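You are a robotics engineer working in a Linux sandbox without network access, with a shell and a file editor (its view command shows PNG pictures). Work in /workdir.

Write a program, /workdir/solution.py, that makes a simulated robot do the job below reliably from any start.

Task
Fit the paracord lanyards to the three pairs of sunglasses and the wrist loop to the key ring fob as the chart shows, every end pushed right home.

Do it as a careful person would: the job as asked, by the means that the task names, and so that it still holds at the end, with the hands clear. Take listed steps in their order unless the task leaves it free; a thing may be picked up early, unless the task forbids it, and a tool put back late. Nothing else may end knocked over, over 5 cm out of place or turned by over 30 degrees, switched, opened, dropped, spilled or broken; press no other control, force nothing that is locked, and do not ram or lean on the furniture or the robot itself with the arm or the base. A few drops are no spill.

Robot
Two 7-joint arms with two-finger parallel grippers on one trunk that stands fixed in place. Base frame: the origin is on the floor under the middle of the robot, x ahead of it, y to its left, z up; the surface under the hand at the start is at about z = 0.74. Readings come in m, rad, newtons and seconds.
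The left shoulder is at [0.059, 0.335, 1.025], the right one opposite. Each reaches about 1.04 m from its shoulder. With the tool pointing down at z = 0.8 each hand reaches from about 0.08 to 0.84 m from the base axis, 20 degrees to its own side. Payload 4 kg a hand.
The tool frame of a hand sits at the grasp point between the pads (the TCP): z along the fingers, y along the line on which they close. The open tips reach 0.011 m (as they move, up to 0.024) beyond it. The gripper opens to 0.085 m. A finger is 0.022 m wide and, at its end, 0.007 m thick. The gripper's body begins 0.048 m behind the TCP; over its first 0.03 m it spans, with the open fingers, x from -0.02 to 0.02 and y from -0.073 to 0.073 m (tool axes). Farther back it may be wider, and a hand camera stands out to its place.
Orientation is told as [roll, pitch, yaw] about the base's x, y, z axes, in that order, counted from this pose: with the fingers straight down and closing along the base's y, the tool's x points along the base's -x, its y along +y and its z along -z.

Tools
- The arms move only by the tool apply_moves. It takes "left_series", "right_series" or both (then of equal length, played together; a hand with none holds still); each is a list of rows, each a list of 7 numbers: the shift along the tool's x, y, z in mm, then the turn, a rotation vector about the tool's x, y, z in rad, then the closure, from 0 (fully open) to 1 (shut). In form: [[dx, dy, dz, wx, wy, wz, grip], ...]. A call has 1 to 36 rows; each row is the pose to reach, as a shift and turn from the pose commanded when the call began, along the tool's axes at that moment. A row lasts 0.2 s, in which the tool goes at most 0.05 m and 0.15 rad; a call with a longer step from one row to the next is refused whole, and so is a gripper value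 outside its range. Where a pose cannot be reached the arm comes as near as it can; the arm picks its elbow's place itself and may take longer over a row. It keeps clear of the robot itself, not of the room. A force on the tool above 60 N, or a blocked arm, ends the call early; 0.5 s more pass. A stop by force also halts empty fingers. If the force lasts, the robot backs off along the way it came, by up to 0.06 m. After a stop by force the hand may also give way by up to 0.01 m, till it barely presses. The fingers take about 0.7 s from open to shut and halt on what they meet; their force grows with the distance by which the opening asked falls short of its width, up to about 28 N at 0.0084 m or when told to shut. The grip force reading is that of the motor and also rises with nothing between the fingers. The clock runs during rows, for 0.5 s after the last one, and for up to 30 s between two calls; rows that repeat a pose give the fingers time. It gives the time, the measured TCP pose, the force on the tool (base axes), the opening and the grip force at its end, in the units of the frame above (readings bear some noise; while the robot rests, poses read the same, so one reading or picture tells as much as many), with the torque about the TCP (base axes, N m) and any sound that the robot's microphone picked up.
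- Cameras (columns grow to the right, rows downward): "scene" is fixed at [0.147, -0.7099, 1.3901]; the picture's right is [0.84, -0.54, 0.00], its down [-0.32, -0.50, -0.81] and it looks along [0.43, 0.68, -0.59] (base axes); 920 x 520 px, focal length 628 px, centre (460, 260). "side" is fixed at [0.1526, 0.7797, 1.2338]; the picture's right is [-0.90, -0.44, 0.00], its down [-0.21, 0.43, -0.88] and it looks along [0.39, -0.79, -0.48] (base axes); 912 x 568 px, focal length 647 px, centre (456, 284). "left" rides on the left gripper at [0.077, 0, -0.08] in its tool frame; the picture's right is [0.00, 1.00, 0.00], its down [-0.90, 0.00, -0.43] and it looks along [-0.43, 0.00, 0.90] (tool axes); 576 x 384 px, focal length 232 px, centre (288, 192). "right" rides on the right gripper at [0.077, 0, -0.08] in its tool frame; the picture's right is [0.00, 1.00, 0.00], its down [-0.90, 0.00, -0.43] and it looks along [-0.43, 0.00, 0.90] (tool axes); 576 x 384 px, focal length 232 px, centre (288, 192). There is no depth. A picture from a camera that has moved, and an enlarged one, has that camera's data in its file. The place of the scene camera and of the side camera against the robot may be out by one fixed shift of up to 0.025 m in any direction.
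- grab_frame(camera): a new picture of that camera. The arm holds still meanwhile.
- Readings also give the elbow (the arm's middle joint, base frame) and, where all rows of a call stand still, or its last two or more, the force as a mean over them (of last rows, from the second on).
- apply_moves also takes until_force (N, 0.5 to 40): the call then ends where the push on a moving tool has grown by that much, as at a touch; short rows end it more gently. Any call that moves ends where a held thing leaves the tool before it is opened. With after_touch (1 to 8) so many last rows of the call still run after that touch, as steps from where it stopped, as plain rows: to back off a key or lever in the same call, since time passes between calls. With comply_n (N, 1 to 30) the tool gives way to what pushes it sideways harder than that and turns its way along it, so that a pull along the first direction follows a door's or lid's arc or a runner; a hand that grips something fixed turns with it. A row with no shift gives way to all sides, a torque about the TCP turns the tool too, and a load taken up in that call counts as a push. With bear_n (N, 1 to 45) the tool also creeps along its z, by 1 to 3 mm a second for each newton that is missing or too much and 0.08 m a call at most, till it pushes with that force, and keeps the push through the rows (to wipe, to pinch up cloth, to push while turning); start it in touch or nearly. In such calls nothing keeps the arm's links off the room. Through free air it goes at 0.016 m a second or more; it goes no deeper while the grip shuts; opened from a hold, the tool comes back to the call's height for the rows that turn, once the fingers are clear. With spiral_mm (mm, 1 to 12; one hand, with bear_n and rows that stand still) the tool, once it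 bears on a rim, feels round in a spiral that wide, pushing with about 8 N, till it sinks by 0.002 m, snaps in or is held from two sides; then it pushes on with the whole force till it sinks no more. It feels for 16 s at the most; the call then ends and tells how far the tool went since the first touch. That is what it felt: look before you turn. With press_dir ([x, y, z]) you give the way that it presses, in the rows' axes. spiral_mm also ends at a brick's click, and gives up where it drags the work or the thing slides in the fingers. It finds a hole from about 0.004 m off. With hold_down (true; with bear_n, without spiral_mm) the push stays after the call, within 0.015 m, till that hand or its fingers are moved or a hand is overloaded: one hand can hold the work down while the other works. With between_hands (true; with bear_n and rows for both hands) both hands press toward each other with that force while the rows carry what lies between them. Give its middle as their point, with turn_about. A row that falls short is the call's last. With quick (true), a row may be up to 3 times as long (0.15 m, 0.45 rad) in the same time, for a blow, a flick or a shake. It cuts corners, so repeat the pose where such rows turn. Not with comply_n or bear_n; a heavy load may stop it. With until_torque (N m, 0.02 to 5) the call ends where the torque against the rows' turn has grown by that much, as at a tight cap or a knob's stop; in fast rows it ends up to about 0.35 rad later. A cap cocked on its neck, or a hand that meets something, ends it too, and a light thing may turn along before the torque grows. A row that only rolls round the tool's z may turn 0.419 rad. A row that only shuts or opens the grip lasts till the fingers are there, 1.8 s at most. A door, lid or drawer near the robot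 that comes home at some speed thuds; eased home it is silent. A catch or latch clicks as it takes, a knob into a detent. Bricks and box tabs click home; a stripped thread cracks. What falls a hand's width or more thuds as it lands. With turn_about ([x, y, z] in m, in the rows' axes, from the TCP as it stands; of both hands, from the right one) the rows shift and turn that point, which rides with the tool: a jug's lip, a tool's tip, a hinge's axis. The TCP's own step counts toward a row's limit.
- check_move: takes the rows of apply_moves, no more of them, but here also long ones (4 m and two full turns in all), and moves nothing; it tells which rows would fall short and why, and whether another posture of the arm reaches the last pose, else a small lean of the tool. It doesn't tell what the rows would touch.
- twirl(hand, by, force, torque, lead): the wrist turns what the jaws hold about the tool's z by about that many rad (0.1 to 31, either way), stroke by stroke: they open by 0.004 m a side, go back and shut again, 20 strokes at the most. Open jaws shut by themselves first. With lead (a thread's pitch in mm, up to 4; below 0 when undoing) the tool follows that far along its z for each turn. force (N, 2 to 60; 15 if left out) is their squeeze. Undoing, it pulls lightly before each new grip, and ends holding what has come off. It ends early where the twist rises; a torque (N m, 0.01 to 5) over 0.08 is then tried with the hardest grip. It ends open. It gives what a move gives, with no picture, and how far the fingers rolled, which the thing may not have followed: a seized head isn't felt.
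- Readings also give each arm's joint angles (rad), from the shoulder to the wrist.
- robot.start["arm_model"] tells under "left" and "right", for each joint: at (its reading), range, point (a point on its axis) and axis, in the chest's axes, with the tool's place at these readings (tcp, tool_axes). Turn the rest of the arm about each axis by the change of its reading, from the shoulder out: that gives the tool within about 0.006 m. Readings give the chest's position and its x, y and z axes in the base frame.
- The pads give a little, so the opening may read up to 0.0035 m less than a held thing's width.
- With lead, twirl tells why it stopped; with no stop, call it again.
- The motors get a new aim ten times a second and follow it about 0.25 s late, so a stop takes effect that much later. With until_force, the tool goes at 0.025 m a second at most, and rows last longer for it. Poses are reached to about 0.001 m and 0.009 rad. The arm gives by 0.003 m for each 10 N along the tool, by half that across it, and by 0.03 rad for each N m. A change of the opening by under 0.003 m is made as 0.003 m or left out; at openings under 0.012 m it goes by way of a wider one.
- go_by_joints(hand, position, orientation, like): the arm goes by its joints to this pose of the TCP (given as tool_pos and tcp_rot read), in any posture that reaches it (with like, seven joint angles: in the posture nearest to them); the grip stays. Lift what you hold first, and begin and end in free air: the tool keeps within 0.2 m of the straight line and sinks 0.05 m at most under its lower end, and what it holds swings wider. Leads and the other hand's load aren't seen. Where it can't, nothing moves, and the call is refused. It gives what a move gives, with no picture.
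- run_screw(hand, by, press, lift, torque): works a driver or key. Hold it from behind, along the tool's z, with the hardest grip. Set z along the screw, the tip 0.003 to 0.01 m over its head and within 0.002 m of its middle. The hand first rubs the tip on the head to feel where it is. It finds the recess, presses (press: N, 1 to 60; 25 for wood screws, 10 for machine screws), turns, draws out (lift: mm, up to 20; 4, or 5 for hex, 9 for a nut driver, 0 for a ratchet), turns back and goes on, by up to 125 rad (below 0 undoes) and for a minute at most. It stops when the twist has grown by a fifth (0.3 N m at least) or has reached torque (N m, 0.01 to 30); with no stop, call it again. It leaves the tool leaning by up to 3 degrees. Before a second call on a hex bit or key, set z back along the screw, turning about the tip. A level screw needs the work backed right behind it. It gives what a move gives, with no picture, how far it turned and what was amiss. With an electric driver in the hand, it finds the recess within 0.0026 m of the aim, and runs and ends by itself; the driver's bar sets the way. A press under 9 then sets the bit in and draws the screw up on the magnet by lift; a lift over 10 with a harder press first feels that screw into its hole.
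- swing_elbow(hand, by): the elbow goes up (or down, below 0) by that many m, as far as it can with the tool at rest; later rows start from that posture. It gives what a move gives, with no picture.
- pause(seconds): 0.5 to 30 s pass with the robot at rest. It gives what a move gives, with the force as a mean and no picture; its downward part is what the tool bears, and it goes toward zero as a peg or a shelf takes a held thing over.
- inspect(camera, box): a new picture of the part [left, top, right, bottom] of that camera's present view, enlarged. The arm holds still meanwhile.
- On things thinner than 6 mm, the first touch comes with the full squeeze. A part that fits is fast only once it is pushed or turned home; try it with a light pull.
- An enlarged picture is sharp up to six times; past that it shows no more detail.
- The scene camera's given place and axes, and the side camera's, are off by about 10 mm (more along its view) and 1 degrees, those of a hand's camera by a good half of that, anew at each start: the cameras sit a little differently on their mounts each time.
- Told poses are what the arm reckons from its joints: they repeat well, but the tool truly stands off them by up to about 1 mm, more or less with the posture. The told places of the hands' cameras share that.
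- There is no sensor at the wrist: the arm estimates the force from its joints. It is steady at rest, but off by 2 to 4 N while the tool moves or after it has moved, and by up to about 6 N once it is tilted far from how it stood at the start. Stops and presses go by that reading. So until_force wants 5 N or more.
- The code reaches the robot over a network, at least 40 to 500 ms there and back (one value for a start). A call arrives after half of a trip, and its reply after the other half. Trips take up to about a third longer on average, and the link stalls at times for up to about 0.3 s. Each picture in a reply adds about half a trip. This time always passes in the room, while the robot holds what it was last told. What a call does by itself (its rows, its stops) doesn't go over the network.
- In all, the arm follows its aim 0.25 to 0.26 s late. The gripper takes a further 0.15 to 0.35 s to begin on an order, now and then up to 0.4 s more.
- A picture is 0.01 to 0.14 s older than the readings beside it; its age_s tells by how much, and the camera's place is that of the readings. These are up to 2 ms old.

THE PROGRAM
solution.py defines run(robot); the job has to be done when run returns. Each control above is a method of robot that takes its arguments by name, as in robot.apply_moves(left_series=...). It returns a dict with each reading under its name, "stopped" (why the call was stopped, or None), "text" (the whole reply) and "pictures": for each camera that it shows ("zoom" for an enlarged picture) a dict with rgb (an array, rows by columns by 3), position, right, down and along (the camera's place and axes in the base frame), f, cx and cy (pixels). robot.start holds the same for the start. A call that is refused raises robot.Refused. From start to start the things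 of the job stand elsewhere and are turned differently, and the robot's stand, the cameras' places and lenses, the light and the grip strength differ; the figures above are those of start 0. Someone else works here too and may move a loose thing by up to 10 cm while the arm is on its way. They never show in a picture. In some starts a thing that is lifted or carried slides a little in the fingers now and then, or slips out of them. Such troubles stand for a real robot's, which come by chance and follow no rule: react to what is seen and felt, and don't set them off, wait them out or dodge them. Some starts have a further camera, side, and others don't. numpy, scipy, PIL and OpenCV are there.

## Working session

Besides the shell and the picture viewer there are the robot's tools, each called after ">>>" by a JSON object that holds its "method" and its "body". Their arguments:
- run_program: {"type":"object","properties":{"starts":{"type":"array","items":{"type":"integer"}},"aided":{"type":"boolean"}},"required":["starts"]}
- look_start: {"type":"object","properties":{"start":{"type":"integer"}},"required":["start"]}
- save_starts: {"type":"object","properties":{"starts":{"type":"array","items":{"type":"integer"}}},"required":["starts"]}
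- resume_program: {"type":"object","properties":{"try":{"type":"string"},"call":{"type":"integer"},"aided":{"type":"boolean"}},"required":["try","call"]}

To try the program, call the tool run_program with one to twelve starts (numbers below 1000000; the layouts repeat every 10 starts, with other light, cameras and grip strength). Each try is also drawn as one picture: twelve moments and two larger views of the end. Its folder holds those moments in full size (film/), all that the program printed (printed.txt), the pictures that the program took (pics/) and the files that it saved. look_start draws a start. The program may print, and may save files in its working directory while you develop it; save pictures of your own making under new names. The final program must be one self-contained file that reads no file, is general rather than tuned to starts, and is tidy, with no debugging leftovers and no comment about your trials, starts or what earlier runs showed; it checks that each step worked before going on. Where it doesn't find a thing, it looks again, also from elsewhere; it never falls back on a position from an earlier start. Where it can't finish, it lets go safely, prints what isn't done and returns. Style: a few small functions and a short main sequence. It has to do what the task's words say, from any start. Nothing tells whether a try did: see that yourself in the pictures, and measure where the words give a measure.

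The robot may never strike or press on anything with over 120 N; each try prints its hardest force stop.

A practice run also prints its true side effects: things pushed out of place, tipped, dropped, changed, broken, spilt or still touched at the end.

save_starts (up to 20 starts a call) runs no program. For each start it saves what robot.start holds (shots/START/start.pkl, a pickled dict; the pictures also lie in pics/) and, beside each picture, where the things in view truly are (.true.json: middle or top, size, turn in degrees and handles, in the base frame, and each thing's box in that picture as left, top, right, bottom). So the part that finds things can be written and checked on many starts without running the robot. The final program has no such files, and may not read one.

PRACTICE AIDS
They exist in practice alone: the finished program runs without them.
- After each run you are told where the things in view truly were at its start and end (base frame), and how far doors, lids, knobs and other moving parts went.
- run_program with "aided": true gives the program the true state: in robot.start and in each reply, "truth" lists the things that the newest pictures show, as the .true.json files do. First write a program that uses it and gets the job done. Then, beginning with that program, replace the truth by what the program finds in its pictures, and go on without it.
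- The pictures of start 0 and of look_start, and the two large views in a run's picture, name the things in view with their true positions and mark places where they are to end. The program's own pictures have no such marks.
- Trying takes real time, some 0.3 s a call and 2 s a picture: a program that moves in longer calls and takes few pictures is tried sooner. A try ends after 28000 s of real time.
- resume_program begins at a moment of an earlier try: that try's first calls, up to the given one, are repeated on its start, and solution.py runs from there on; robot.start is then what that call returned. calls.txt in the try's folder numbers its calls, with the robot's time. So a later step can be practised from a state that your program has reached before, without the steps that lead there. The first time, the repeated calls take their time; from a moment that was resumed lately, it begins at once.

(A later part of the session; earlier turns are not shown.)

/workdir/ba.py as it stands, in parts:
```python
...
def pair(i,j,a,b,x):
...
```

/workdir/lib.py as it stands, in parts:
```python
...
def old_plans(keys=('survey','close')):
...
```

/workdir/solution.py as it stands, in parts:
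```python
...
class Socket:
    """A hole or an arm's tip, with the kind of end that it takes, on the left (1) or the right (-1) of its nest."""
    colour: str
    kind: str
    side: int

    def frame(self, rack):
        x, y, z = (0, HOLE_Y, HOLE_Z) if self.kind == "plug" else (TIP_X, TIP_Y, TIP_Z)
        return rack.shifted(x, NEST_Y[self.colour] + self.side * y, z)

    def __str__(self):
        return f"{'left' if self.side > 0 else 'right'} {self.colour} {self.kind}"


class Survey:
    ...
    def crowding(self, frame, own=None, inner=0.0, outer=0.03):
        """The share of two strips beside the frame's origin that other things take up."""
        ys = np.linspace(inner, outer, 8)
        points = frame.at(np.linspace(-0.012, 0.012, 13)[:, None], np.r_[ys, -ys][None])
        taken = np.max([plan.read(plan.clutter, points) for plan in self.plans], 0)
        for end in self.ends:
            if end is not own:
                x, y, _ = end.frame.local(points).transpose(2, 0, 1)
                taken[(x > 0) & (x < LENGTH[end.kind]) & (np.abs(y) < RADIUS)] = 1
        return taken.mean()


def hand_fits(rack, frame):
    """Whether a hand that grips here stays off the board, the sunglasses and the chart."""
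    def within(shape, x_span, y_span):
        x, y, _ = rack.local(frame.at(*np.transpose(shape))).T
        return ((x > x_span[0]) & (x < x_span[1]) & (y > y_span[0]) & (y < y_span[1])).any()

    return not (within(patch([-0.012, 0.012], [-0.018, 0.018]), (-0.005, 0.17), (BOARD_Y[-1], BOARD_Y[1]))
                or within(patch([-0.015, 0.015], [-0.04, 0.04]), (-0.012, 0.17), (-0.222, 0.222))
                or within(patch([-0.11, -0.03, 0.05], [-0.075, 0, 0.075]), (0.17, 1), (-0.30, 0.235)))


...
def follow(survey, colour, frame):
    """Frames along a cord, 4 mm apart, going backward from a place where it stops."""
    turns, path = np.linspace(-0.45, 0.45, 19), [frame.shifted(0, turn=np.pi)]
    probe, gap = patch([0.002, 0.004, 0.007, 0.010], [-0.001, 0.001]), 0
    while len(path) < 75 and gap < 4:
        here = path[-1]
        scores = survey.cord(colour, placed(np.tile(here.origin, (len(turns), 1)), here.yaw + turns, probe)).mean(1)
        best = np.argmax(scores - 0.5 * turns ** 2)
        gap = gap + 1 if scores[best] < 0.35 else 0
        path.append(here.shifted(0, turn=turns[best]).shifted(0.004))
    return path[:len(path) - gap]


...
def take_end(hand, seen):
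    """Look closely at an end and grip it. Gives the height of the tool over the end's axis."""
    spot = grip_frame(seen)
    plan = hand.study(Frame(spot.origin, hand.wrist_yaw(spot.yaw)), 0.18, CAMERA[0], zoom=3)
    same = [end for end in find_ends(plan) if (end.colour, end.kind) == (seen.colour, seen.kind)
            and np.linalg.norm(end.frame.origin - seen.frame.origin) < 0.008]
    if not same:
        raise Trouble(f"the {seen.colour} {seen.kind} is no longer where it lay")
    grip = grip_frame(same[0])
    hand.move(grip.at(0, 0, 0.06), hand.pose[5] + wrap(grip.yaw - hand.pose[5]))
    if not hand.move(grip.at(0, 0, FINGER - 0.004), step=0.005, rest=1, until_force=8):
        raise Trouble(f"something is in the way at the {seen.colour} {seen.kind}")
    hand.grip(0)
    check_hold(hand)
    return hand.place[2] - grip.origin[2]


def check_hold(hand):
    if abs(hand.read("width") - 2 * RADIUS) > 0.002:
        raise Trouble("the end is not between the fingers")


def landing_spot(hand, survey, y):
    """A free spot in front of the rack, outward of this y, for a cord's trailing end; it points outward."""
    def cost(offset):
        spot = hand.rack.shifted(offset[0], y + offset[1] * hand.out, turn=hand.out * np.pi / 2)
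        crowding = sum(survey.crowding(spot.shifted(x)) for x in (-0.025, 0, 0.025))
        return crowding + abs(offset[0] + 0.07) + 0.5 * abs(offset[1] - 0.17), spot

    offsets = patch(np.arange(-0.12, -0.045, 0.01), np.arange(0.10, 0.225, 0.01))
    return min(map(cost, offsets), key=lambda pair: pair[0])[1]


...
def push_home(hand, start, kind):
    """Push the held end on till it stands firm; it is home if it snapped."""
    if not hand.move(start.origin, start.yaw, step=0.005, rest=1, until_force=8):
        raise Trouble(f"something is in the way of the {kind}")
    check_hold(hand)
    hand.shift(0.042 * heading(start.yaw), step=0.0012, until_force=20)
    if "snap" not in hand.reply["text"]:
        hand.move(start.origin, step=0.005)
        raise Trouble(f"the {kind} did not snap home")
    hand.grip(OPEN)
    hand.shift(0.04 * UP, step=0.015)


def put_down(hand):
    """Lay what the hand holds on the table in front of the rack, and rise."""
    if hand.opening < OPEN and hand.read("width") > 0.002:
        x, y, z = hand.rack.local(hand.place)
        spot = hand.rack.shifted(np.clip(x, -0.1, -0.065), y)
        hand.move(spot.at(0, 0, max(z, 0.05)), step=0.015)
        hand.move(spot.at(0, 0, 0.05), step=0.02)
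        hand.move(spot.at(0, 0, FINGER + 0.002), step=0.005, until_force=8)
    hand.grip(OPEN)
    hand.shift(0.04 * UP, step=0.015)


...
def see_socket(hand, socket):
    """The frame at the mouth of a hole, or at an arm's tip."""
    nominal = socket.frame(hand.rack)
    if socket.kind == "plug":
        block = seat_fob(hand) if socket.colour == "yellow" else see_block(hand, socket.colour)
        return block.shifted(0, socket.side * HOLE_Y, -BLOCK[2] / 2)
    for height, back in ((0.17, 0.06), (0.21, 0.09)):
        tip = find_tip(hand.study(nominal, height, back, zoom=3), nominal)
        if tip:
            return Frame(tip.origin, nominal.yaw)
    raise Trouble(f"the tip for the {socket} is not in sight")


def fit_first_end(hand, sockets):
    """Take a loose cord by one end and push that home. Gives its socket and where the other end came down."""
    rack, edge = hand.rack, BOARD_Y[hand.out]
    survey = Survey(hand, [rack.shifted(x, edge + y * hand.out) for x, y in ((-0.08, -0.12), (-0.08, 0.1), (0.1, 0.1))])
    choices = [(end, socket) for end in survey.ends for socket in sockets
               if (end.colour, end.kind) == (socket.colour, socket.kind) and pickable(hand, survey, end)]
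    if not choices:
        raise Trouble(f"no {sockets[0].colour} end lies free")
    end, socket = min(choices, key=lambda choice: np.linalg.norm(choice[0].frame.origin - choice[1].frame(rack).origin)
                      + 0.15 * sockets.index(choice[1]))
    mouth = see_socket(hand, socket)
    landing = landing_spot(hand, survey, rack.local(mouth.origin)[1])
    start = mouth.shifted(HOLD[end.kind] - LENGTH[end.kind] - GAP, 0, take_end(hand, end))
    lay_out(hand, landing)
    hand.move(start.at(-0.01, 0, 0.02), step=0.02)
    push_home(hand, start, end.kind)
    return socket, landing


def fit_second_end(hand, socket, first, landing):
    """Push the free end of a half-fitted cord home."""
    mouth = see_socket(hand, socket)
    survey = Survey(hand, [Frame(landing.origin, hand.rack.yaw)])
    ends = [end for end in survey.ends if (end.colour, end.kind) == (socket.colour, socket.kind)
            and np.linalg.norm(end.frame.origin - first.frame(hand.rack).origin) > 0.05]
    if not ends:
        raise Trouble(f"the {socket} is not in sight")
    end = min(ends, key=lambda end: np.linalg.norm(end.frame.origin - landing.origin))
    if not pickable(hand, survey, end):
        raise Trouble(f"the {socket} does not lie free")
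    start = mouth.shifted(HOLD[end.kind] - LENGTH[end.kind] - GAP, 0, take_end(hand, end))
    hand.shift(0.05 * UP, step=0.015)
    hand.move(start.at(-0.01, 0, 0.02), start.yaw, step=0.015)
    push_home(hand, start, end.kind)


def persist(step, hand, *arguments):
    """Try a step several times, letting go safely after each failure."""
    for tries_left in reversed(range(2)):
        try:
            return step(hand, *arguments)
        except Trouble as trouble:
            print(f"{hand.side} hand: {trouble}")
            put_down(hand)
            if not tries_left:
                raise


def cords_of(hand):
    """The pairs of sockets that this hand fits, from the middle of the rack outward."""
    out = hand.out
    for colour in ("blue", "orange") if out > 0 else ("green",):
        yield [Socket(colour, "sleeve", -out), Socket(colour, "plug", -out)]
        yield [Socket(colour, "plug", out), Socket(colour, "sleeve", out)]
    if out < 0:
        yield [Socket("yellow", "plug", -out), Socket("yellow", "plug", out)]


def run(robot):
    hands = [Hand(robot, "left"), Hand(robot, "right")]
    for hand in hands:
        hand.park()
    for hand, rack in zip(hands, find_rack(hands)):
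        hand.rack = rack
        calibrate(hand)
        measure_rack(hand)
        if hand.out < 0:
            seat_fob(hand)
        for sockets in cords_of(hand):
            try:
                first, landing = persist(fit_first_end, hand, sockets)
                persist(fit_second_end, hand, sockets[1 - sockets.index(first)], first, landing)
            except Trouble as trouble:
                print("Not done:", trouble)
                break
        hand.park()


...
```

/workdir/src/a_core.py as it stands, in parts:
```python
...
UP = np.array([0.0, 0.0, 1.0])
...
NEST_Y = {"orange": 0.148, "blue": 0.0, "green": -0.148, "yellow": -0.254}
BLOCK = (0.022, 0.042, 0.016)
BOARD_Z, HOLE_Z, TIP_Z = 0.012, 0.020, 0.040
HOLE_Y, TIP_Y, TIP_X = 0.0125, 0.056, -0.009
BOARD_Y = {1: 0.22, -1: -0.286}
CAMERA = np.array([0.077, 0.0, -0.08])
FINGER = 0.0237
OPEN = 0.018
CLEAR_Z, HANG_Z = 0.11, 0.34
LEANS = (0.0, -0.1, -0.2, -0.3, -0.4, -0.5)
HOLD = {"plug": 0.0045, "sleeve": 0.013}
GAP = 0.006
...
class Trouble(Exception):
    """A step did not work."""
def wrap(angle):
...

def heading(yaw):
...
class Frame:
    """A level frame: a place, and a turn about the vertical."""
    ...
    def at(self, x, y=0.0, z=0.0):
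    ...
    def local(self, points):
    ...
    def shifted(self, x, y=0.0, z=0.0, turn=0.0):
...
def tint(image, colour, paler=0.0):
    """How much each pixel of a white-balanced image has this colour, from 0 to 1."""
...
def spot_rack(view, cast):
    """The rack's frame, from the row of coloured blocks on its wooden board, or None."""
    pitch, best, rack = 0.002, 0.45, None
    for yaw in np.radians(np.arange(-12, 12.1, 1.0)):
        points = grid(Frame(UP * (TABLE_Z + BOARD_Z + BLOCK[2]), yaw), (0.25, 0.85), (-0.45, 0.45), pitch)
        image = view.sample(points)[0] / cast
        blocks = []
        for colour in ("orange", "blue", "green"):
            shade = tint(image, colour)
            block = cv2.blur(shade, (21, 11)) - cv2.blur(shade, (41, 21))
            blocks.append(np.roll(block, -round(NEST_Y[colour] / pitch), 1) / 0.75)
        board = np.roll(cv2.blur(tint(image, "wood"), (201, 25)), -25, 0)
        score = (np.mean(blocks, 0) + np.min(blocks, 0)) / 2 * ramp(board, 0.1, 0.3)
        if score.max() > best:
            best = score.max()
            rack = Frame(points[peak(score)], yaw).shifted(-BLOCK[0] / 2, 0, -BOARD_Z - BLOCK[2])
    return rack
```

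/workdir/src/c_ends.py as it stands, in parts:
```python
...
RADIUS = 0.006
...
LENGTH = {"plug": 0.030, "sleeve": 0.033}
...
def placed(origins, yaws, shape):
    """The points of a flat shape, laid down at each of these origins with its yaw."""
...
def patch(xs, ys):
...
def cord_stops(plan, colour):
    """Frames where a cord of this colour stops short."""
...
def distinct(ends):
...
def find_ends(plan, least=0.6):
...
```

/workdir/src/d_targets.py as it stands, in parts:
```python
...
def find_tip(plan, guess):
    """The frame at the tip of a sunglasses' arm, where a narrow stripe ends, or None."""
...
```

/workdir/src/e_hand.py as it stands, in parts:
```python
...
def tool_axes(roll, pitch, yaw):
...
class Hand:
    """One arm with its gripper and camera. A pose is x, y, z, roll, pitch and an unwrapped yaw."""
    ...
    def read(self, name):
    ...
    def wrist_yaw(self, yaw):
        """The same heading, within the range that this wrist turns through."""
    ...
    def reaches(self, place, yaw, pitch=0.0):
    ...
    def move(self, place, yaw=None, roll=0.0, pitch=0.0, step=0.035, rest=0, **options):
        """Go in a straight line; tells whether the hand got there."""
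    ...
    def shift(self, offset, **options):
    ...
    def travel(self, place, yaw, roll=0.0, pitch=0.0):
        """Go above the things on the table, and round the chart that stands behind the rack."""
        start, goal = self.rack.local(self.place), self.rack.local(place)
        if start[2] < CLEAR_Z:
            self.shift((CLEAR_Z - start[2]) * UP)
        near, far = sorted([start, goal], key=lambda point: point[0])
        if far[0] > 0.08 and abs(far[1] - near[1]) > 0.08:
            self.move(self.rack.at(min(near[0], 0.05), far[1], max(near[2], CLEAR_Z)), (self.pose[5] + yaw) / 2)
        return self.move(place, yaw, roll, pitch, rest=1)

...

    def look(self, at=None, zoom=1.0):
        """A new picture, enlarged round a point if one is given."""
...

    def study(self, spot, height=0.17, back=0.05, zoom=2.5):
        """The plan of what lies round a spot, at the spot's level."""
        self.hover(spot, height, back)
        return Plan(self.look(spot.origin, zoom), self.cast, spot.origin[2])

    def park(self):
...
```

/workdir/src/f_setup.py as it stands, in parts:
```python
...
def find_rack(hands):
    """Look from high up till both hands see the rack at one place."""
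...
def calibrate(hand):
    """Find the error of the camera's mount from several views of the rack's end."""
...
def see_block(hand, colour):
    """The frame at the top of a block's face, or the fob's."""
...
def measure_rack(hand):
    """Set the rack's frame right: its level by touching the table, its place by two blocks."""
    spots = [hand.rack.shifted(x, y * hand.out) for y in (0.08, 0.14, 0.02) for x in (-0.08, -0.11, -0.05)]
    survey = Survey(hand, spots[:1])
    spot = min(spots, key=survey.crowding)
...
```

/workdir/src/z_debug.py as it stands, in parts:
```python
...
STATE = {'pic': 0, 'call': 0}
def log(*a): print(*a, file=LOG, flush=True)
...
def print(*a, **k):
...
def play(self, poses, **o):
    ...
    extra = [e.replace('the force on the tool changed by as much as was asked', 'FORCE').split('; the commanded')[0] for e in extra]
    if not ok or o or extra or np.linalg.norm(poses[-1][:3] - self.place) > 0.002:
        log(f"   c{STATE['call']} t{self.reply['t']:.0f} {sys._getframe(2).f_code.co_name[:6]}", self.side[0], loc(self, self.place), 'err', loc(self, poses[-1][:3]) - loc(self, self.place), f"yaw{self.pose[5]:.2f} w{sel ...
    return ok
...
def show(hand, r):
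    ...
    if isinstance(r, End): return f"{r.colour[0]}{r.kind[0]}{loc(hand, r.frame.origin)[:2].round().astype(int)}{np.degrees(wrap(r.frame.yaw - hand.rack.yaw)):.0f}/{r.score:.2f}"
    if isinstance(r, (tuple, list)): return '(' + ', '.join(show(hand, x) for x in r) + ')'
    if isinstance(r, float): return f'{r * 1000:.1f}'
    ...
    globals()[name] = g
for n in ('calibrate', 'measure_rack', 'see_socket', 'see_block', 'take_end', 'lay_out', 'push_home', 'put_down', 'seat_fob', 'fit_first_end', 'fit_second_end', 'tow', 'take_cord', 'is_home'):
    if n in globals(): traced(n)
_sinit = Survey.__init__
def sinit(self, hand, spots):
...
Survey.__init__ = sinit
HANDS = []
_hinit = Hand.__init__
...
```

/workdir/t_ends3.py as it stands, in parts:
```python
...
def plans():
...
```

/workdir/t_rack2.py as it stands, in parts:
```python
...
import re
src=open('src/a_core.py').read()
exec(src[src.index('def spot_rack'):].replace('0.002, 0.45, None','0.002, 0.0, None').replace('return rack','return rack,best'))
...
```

View /workdir/v/m2.png

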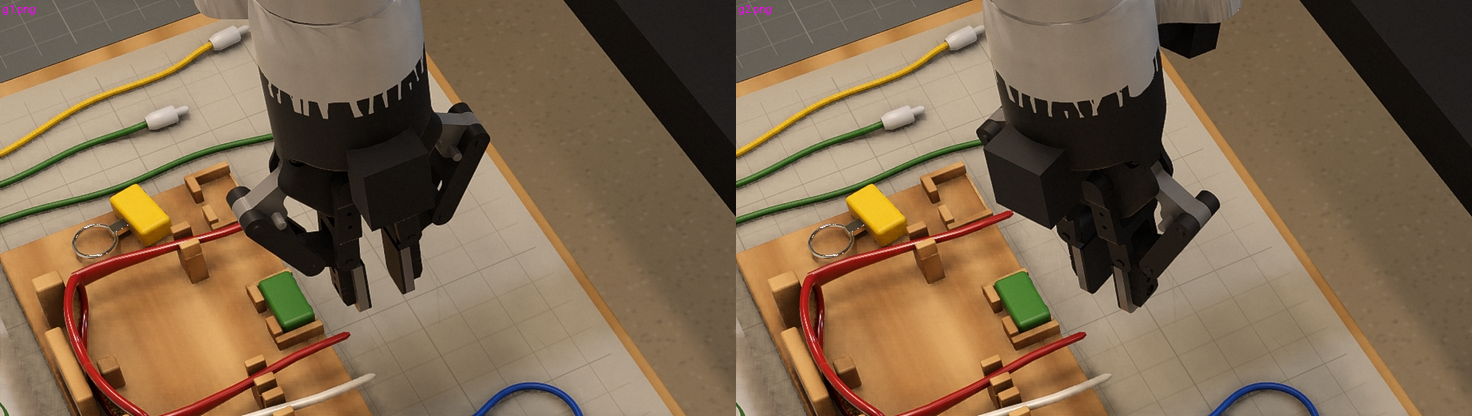

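```bash
cd /workdir && python3 - <<'E'
s=open('src/a_core.py').read()
s=s.replace("shade = tint(image, colour)\n","shade = tint(image, colour, paler=0.15)\n").replace('tint(image, "wood")','tint(image, "wood", paler=0.08)')
s=s.replace("CLEAR_Z, HANG_Z = 0.11, 0.34","CLEAR_Z = 0.11\nCORD = {\"orange\": 0.272, \"blue\": 0.272, \"green\": 0.272, \"yellow\": 0.25}")
open('src/a_core.py','w').write(s)
s=open('src/e_hand.py').read()
old=s[s.index("        near, far = sorted"):s.index("    def look(")]
s=s.replace(old,'''        (near, _), (far, far_yaw) = sorted([(start, self.pose[5]), (goal, yaw)], key=lambda pair: pair[0][0])
        if far[0] > 0.1:
            self.move(self.rack.at(min(near[0], 0.05), far[1], max(near[2], CLEAR_Z)), far_yaw)
        return self.move(place, yaw, roll, pitch, rest=1)

    def hover(self, spot, height, back, roll=0.0, leans=LEANS):
        """Bring the camera this high over a spot and this far behind it, leaning as far as the reach needs."""
        for pitch in leans:
            place = spot.origin + tool_axes(roll, pitch, spot.yaw) @ ([back, 0, -height] - CAMERA)
            if self.reaches(place, spot.yaw, pitch):
                break
        return self.travel(place, spot.yaw, roll, pitch)

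''')
s=s.replace('''back=0.05, zoom=2.5):''','''back=0.05, zoom=2.5, leans=LEANS):''').replace("self.hover(spot, height, back)","self.hover(spot, height, back, leans=leans)")
open('src/e_hand.py','w').write(s)
E
cat > src/g_work.py <<'E'


# ---------------------------------------------------------------- choosing what to take

@dataclass(frozen=True)
class Socket:
    """A hole or an arm's tip, with the kind of end that it takes, on the left (1) or the right (-1) of its nest."""
    colour: str
    kind: str
    side: int

    def frame(self, rack):
        x, y, z = (0, HOLE_Y, HOLE_Z) if self.kind == "plug" else (TIP_X, TIP_Y, TIP_Z)
        return rack.shifted(x, NEST_Y[self.colour] + self.side * y, z)

    def __str__(self):
        return f"{'left' if self.side > 0 else 'right'} {self.colour} {self.kind}"


def inside(rack, points, x_span, y_span):
    """Whether any of the points lies over this part of the rack's frame."""
    x, y, _ = rack.local(points).T
    return np.any((x > x_span[0]) & (x < x_span[1]) & (y > y_span[0]) & (y < y_span[1]))


class Survey:
    """What pictures of several spots show of the table: loose ends, cords and free room."""

    def __init__(self, hand, spots):
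        self.hand, self.plans, self.ends = hand, [], []
        self.add(spots)

    def add(self, spots):
        rack = self.hand.rack
        for x, y in spots:
            plan = self.hand.study(rack.shifted(x, y, RADIUS), 0.28, zoom=2, leans=LEANS[4:] if x > 0.15 else LEANS)
            loose = [end for end in find_ends(plan)
                     if not inside(rack, end.frame.at([0.015, 0.03]), (0.001, 0.05), (BOARD_Y[-1], BOARD_Y[1]))]
            self.plans.append(plan)
            self.ends = distinct(self.ends + loose)

    def cord(self, colour, points):
        return np.max([plan.read(plan.cords[colour], points) for plan in self.plans], 0)

    def crowding(self, frame, own=None, inner=0.0, outer=0.03):
        """The share of two strips beside the frame's origin that other things take up."""
        ys = np.linspace(inner, outer, 8)
        points = frame.at(np.linspace(-0.012, 0.012, 13)[:, None], np.r_[ys, -ys][None])
        taken = np.max([plan.read(plan.clutter, points) for plan in self.plans], 0) > 0.7
        for end in self.ends:
            if end is not own:
                x, y, _ = end.frame.local(points).transpose(2, 0, 1)
                taken |= (x > 0) & (x < LENGTH[end.kind]) & (np.abs(y) < RADIUS)
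        return taken.mean()

    def follow(self, colour, stop):
        """Frames along a cord, 4 mm apart, going backward from a place where it stops."""
        turns, path = np.linspace(-0.45, 0.45, 19), [stop.shifted(0, turn=np.pi)]
        probe, gap = patch([0.002, 0.004, 0.007, 0.010], [-0.001, 0.001]), 0
        while len(path) < 70 and gap < 4:
            here = path[-1]
            scores = self.cord(colour, placed(np.tile(here.origin, (len(turns), 1)), here.yaw + turns, probe)).mean(1)
            best = np.argmax(scores - 0.5 * turns ** 2)
            gap = gap + 1 if scores[best] < 0.35 else 0
            path.append(here.shifted(0, turn=turns[best]).shifted(0.004))
        return path[:len(path) - gap]


def hand_fits(rack, grip):
    """Whether a hand that grips here stays off the board, the sunglasses and the chart."""
    def part(xs, ys):
        return grip.at(*np.transpose(patch(xs, ys)))

    return not (inside(rack, part([-0.012, 0.012], [-0.017, 0, 0.017]), (-0.004, 0.17), (BOARD_Y[-1], BOARD_Y[1]))
                or inside(rack, part([-0.014, 0.014], [-0.035, 0, 0.035]), (-0.011, 0.17), (-0.208, 0.208))
                or inside(rack, part([-0.014, 0.014], [-0.043, 0.043]), (0.04, 0.17), (-0.222, 0.222))
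                or inside(rack, part([-0.105, -0.03, 0.04], [-0.075, 0, 0.075]), (0.17, 1), (-0.295, 0.23)))


def grip_frame(end):
    return end.frame.shifted(HOLD[end.kind])


def pickable(hand, survey, end):
    grip = grip_frame(end)
    return (hand.reaches(grip.at(0, 0, 0.1), grip.yaw) and hand_fits(hand.rack, grip)
            and survey.crowding(grip, end, 0.009, 0.017) < 0.02)


@dataclass
class Pinch:
    """A place to pinch a cord. Its frame points along the cord, away from an end that lies `way` behind it."""
    frame: Frame
    way: float
    yaw: float
    pitch: float
    cost: float


def pinches(hand, survey, colour, ends):
    """The free places on and near these ends; without ends, those on any loose cord of the colour."""
    places = [(end.frame.shifted(x, turn=np.pi), -x, end) for end in ends for x in (0.012, 0.018, 0.024)]
    for stop in [end.frame for end in ends] or [stop for plan in survey.plans for stop in cord_stops(plan, colour)]:
        path = survey.follow(colour, stop)
        for k in range(4, min(len(path) - 3, 36)):
            chord = path[k + 3].origin - path[k - 3].origin
            if (hand.rack.local(path[k].origin)[1] - NEST_Y[colour]) * hand.out > 0.03:
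                places.append((Frame(path[k].origin, np.arctan2(chord[1], chord[0])), 0.004 * k, None))
    for frame, way, end in places:
        crowding = survey.crowding(frame, end, 0.009 if end else 0.006, 0.018)
        for yaw in (frame.yaw, frame.yaw + np.pi):
            leans = [pitch for pitch in LEANS if hand.reaches(frame.at(0, 0, 0.1), yaw, pitch)]
            if leans and crowding < 0.1 and hand_fits(hand.rack, Frame(frame.origin, yaw)):
                cost = 5 * crowding + survey.crowding(frame, end, 0.018, 0.03) / 5 + way - leans[0] / 2
                yield Pinch(frame, way, hand.wrist_yaw(yaw), leans[0], cost + abs(hand.rack.local(frame.origin)[0]) / 3)


def landing_spot(hand, survey, y):
    """A free spot in front of the rack, outward of this y, for a cord's trailing end; it points outward."""
    def cost(offset):
        spot = hand.rack.shifted(offset[0], y + offset[1] * hand.out, turn=hand.out * np.pi / 2)
        crowding = sum(survey.crowding(spot.shifted(x)) for x in (-0.025, 0, 0.025))
        return crowding + abs(offset[0] + 0.075) + 0.5 * abs(offset[1] - 0.17), spot

    offsets = patch(np.arange(-0.115, -0.05, 0.01), np.arange(0.10, 0.225, 0.01))
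    return min(map(cost, offsets), key=lambda pair: pair[0])[1]


# ---------------------------------------------------------------- handling the cords

def take_end(hand, seen):
    """Look closely at an end and grip it. Gives the height of the tool over the end's axis."""
    spot = grip_frame(seen)
    plan = hand.study(Frame(spot.origin, hand.wrist_yaw(spot.yaw)), 0.18, CAMERA[0], zoom=3, leans=[0.0])
    same = [end for end in find_ends(plan) if (end.colour, end.kind) == (seen.colour, seen.kind)
            and np.linalg.norm(end.frame.origin - seen.frame.origin) < 0.008]
    if not same:
        raise Trouble(f"the {seen.colour} {seen.kind} is no longer where it lay")
    grip = grip_frame(same[0])
    hand.move(grip.at(0, 0, 0.06), hand.pose[5] + wrap(grip.yaw - hand.pose[5]))
    if not hand.move(grip.at(0, 0, FINGER - 0.004), step=0.005, rest=1, until_force=8):
        raise Trouble(f"something is in the way at the {seen.colour} {seen.kind}")
    hand.grip(0)
    check_hold(hand)
    return hand.place[2] - grip.origin[2]


def check_hold(hand):
    if abs(hand.read("width") - 2 * RADIUS) > 0.002:
        raise Trouble("the end is not between the fingers")


def take_cord(hand, choices):
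    """Pinch a cord at the best of these places, with the finger tips just off the table."""
    pinch = min(choices, key=lambda pinch: pinch.cost, default=None)
    if not pinch:
        raise Trouble("no cord lies where it can be taken")
    place = pinch.frame.origin - FINGER * tool_axes(0, pinch.pitch, pinch.yaw)[:, 2] - RADIUS * UP
    hand.travel(place + 0.08 * UP, pinch.yaw, 0, pinch.pitch)
    hand.move(place + 0.012 * UP, None, 0, pinch.pitch, step=0.005, until_force=8)
    if not hand.reply["stopped"]:
        hand.shift(-0.016 * UP, step=0.001, until_force=6)
    hand.shift(0.001 * UP)
    hand.grip(0)
    if not 0.0015 < hand.read("width") < 2 * RADIUS + 0.002:
        raise Trouble("the cord is not between the fingers")
    return pinch


def lay_out(hand, landing, length, yaw, leaves):
    """Lift a cord clear of the others, and sweep it down so that its other end falls flat on the landing spot.

    The hand does it at this yaw, where this length of cord leaves it in the direction `leaves`.
    """
    rack, hang = hand.rack, length + 0.035
    x, y, _ = rack.local(hand.place)
    hand.shift(0.08 * UP)
    while not hand.reaches(rack.at(x, y, hang + 0.045), 0.0):
        x -= 0.01
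    hand.move(rack.at(x, y, hang + 0.045))
    over = Frame(landing.origin - 0.018 * heading(leaves), landing.yaw)
    hand.move(rack.at(rack.local(over.origin)[0], y, hang + 0.045))
    hand.move(over.at(0.03, 0, hang + 0.045), yaw, rest=5)
    for along, height in ((0, 1), (0.39, 0.91), (0.65, 0.75), (0.72, 0.55)):
        hand.move(over.at(0.03 - along * hang, 0, height * hang), step=0.02)


def let_go(hand):
    hand.grip(OPEN)
    hand.shift(0.04 * UP, step=0.015)


def put_down(hand):
    """Lay what the hand holds on the table in front of the rack, and rise."""
    if hand.opening < OPEN and hand.read("width") > 0.0015:
        x, y, z = hand.rack.local(hand.place)
        spot = hand.rack.shifted(np.clip(x, -0.11, -0.065), y)
        hand.move(spot.at(0, 0, max(z, 0.05)), step=0.015)
        hand.move(spot.at(0, 0, 0.05), step=0.02)
        hand.move(spot.at(0, 0, FINGER + 0.002), step=0.005, until_force=8)
    let_go(hand)


def fetch_cord(hand, survey, colour, landing):
    """Take a cord whose ends do not lie free, and lay it out straight in front of the rack."""
    ends = [end for end in survey.ends if end.colour == colour]
    pinch = take_cord(hand, [*pinches(hand, survey, colour, ends)] or pinches(hand, survey, colour, []))
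    yaw = hand.wrist_yaw(landing.yaw + pinch.yaw - pinch.frame.yaw)
    lay_out(hand, landing, CORD[colour] - pinch.way, yaw, landing.yaw)
    put_down(hand)


def draw_end(hand, survey, colour, ends, anchor):
    """Draw the free end of a half-fitted cord along after the cord, to where there is room round it."""
    def goal(pinch):
        return Frame(pinch.frame.at(pinch.way + 0.015), pinch.yaw)

    def slackens(pinch):
        return np.linalg.norm(goal(pinch).origin - anchor) < np.linalg.norm(pinch.frame.origin - anchor)

    pinch = take_cord(hand, [pinch for pinch in pinches(hand, survey, colour, ends)
                             if pinch.way > 0 and slackens(pinch) and hand_fits(hand.rack, goal(pinch))])
    hand.shift(0.012 * UP)
    hand.shift(goal(pinch).origin - pinch.frame.origin, step=0.01)
    let_go(hand)


def push_home(hand, start, kind):
    """Push the held end on till it stands firm; it is home if it snapped."""
    if not hand.move(start.origin, start.yaw, step=0.005, rest=1, until_force=8):
        raise Trouble(f"something is in the way of the {kind}")
    check_hold(hand)
    hand.shift(0.042 * heading(start.yaw), step=0.0012, until_force=20)
    if "snap" not in hand.reply["text"]:
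        if kind == "plug":
            let_go(hand)
        else:
            hand.move(start.origin, step=0.005)
        raise Trouble(f"the {kind} did not snap home")
    let_go(hand)


# ---------------------------------------------------------------- the fob

def seat_block(hand, colour):
    """See that a block or the fob sits in its cradle, whose stops take the push of the plugs."""
    cradle = hand.rack.shifted(0, NEST_Y[colour], BOARD_Z + BLOCK[2])
    for sideways in (0, 0.001, -0.001, 0.002, -0.002, 0, 0):
        block = see_block(hand, colour)
        if np.linalg.norm(block.origin - cradle.origin) < 0.003 and abs(wrap(block.yaw - cradle.yaw)) < 0.07:
            return block
        grip, turn = np.array([BLOCK[0] / 2, 0, FINGER - 0.005]), hand.out * np.pi / 2
        hand.opening = 0.032
        hand.travel(block.at(*grip) + 0.04 * UP, block.yaw + turn)
        hand.move(block.at(*grip), step=0.005, rest=1, until_force=8)
        hand.grip(0)
        if abs(hand.read("width") - BLOCK[0]) < 0.003:
            hand.shift(0.018 * UP, step=0.01)
            hand.move(cradle.at(*grip + [0, sideways, 0.018]), cradle.yaw + turn, step=0.01, rest=1)
            hand.shift(-0.022 * UP, step=0.001, until_force=7)
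        hand.grip(0.032)
        hand.shift(0.04 * UP, step=0.015)
        hand.opening = OPEN
    raise Trouble(f"the {colour} block does not go into its cradle")


# ---------------------------------------------------------------- the job

def see_socket(hand, socket):
    """The frame to aim an end at: an arm's tip, or a hole's mouth, a little high to clear the cradle's lip."""
    nominal = socket.frame(hand.rack)
    if socket.kind == "plug":
        return seat_block(hand, socket.colour).shifted(0, socket.side * HOLE_Y, 0.0015 - BLOCK[2] / 2)
    for height, back in ((0.17, 0.06), (0.21, 0.09)):
        tip = find_tip(hand.study(nominal, height, back, zoom=3), nominal)
        if tip:
            return Frame(tip.origin, nominal.yaw)
    raise Trouble(f"the tip for the {socket} is not in sight")


def fit_first_end(hand, sockets):
    """Take a loose cord by one end and push that home. Gives its socket and where the other end came down."""
    rack, colour, pile = hand.rack, sockets[0].colour, BOARD_Y[hand.out] + 0.1 * hand.out
    survey = Survey(hand, [(-0.08, pile - 0.22 * hand.out), (-0.08, pile), (0.1, pile)])
    choices = [(end, socket) for end in survey.ends for socket in sockets
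               if (end.colour, end.kind) == (colour, socket.kind) and pickable(hand, survey, end)]
    if not choices:
        survey.add([(0.26, pile)])
        fetch_cord(hand, survey, colour, landing_spot(hand, survey, NEST_Y[colour]))
        return None
    end, socket = min(choices, key=lambda choice: np.linalg.norm(choice[0].frame.origin - choice[1].frame(rack).origin)
                      + 0.15 * sockets.index(choice[1]))
    mouth = see_socket(hand, socket)
    landing = landing_spot(hand, survey, rack.local(mouth.origin)[1])
    start = mouth.shifted(HOLD[end.kind] - LENGTH[end.kind] - GAP, 0, take_end(hand, end))
    lay_out(hand, landing, CORD[colour], rack.yaw, rack.yaw + np.pi)
    hand.move(start.at(-0.01, 0, 0.02), step=0.02)
    push_home(hand, start, end.kind)
    return socket, landing


def fit_second_end(hand, socket, first, landing):
    """Push the free end of a half-fitted cord home."""
    rack, anchor = hand.rack, first.frame(hand.rack).origin
    survey = Survey(hand, [rack.local((landing.origin + anchor) / 2)[:2] * [0, 1] + [-0.08, 0.03 * hand.out]])
    ends = [end for end in survey.ends if (end.colour, end.kind) == (socket.colour, socket.kind)]
    ends = sorted(ends, key=lambda end: np.linalg.norm(end.frame.origin - landing.origin))[:1]
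    if not (ends and pickable(hand, survey, ends[0])):
        draw_end(hand, survey, socket.colour, ends, anchor)
        return None
    mouth = see_socket(hand, socket)
    start = mouth.shifted(HOLD[socket.kind] - LENGTH[socket.kind] - GAP, 0, take_end(hand, ends[0]))
    hand.shift(0.05 * UP, step=0.015)
    hand.move(start.at(-0.01, 0, 0.02), start.yaw, step=0.015)
    push_home(hand, start, socket.kind)
    return socket


def persist(step, hand, *arguments):
    """Repeat a step till it gives its result, letting go safely after each failure."""
    for _ in range(4):
        try:
            result = step(hand, *arguments)
            if result:
                return result
        except Trouble as trouble:
            print(f"{hand.side} hand: {trouble}")
            put_down(hand)
    raise Trouble("too many tries")


def cords_of(hand):
    """The pairs of sockets that this hand fits, from the middle of the rack outward."""
    out = hand.out
    for colour in ("blue", "orange") if out > 0 else ("green",):
        yield [Socket(colour, "sleeve", -out), Socket(colour, "plug", -out)]
        yield [Socket(colour, "plug", out), Socket(colour, "sleeve", out)]
    if out < 0:
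        yield [Socket("yellow", "plug", -out), Socket("yellow", "plug", out)]


def run(robot):
    hands = [Hand(robot, "left"), Hand(robot, "right")]
    for hand in hands:
        hand.park()
    for hand, rack in zip(hands, find_rack(hands)):
        hand.rack = rack
        try:
            calibrate(hand)
            measure_rack(hand)
            if hand.out < 0:
                seat_block(hand, "yellow")
            for sockets in cords_of(hand):
                first, landing = persist(fit_first_end, hand, sockets)
                persist(fit_second_end, hand, sockets[1 - sockets.index(first)], first, landing)
        except Trouble as trouble:
            print("Not done:", trouble)
        hand.park()
E
python3 - <<'E'
s=open('/workdir/src/f_setup.py').read()
s=s.replace("survey = Survey(hand, spots[:1])","survey = Survey(hand, [(-0.08, 0.08 * hand.out)])")
open('/workdir/src/f_setup.py','w').write(s)
s=open('/workdir/src/z_debug.py').read()
s=s.replace("'tow', 'take_cord', 'is_home'","'fetch_cord', 'draw_end', 'take_cord', 'seat_block', 'is_home'").replace("'see_block', 'take_end'","'take_end'")
old=s[s.index("_sinit = "):s.index("HANDS = []")]
s=s.replace(old,'''_add = Survey.add
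def add(self, spots):
    _add(self, spots); hand = self.hand
    log('survey', [p.view.n for p in self.plans], *[show(hand, e) + f"c{self.crowding(grip_frame(e), e, 0.009, 0.017):.2f}" + ('' if pickable(hand, self, e) else 'X') for e in self.ends])
Survey.add = add
def inhand(hand, tag):
    STATE['call'] += 1
    cv2.imwrite(f"h{STATE['call']:03d}_{tag}.jpg", hand.robot.inspect(camera=hand.side, box=[228, 210, 348, 290])['pictures']['zoom']['rgb'][..., ::-1])
_ch = check_hold
def check_hold(hand):
    inhand(hand, sys._getframe(1).f_code.co_name); _ch(hand)
''')
s=s.replace("    if isinstance(r, (tuple, list)):","    if isinstance(r, Pinch): return f'P({show(hand, r.frame)} s{r.way*1000:.0f} p{r.pitch} c{r.cost:.2f})'\n    if isinstance(r, list) and len(r) > 3: return f'{len(r)} items'\n    if isinstance(r, (tuple, list)):")
s=s.replace("or np.linalg.norm(poses[-1][:3] - self.place) > 0.002","or np.linalg.norm(poses[-1][:3] - self.place) > 0.004")
open('/workdir/src/z_debug.py','w').write(s)
E
./build.sh; python3 t_rack2.py; cat > t_len.py <<'E'
from lib import *
class S(Survey):
    def __init__(s,plans): s.plans=plans; s.ends=distinct(e for p in plans for e in find_ends(p))
G={}
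for n,p,t in old_plans(('survey',)): G.setdefault(n[:-2],[]).append(p)
for n,pl in G.items():
    s=S(pl); out=[]
    for e in s.ends:
        path=s.follow(e.colour,e.frame); o=[x for x in s.ends if x is not e and np.linalg.norm(x.frame.origin-path[-1].origin)<0.015]
        out.append(f'{e.colour[0]}{e.kind[0]}{4*(len(path)-1)}'+(f'+{np.linalg.norm(o[0].frame.origin-path[-1].origin)*1000:.0f}' if o else ''))
    print(n,*out)
E
python3 t_len.py
```

```text
961 solution.py
runs/012_start0 l[483.  18.]0.80 r[469.  12.]0.88
runs/012_start1 l[527. -84.]0.85 r[525. -94.]0.88
runs/012_start2 l[525.  12.]0.89 r[527.  10.]0.89
runs/012_start3 l[485.  56.]0.88 r[483.  56.]0.73
runs/012_start4 l[423.  68.]0.63 l[421.  68.]0.58 l[425.  68.]0.53 l[421.  70.]0.49 r[427.  62.]0.86 r[427.  62.]0.83 r[427.  60.]0.35 r[425.  60.]0.89
runs/010_start2 l[525.  10.]0.90 r[527.  10.]0.90
runs/010_start6 l[581.  60.]0.73 r[567.  62.]0.86
0l op268+0 bp268+2 op224 bp276 bs276 os268+1 bp112+1 bp220+1
1l op268+1 bp272+1 bp248 op240 bs268+3 os268+1
1r gp272+0 yp232 gp236 gs268+4
2l op268+2 bp272+1 bp260 op248 bs268+3 os268+2
2r yp248 gp268+2 gp268 gs268+2
4l bp192 bp256 op268+1 op232+1 os264+4 os276+12 op160+3
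5l bp268+1 bp272 op220 op268 bs268+1
5r yp248+2 gp268 yp248+2
6l bp268+2 op268 bp264 op196 bs268+2
6r gp252 yp248+1 gp272 yp244+5
7l bp268+2 bp268+3 op268 op264 bs268+2 bs264+1
7r yp248+1 gp268+1 gp268 yp244+4 gs268+1
8l op272+0 bp256 bp272+1 op204 bs268+3 os268+5
8r yp240 gp268+1 gp268 gs268+1
9l op260 op268 bp268 bp228
9r gp260+2 gp268+12 yp232 gs256+3 yp60 gs268+2
13l op268+1 bp272+2 bp268 op232 bs268+3 os264+5
```

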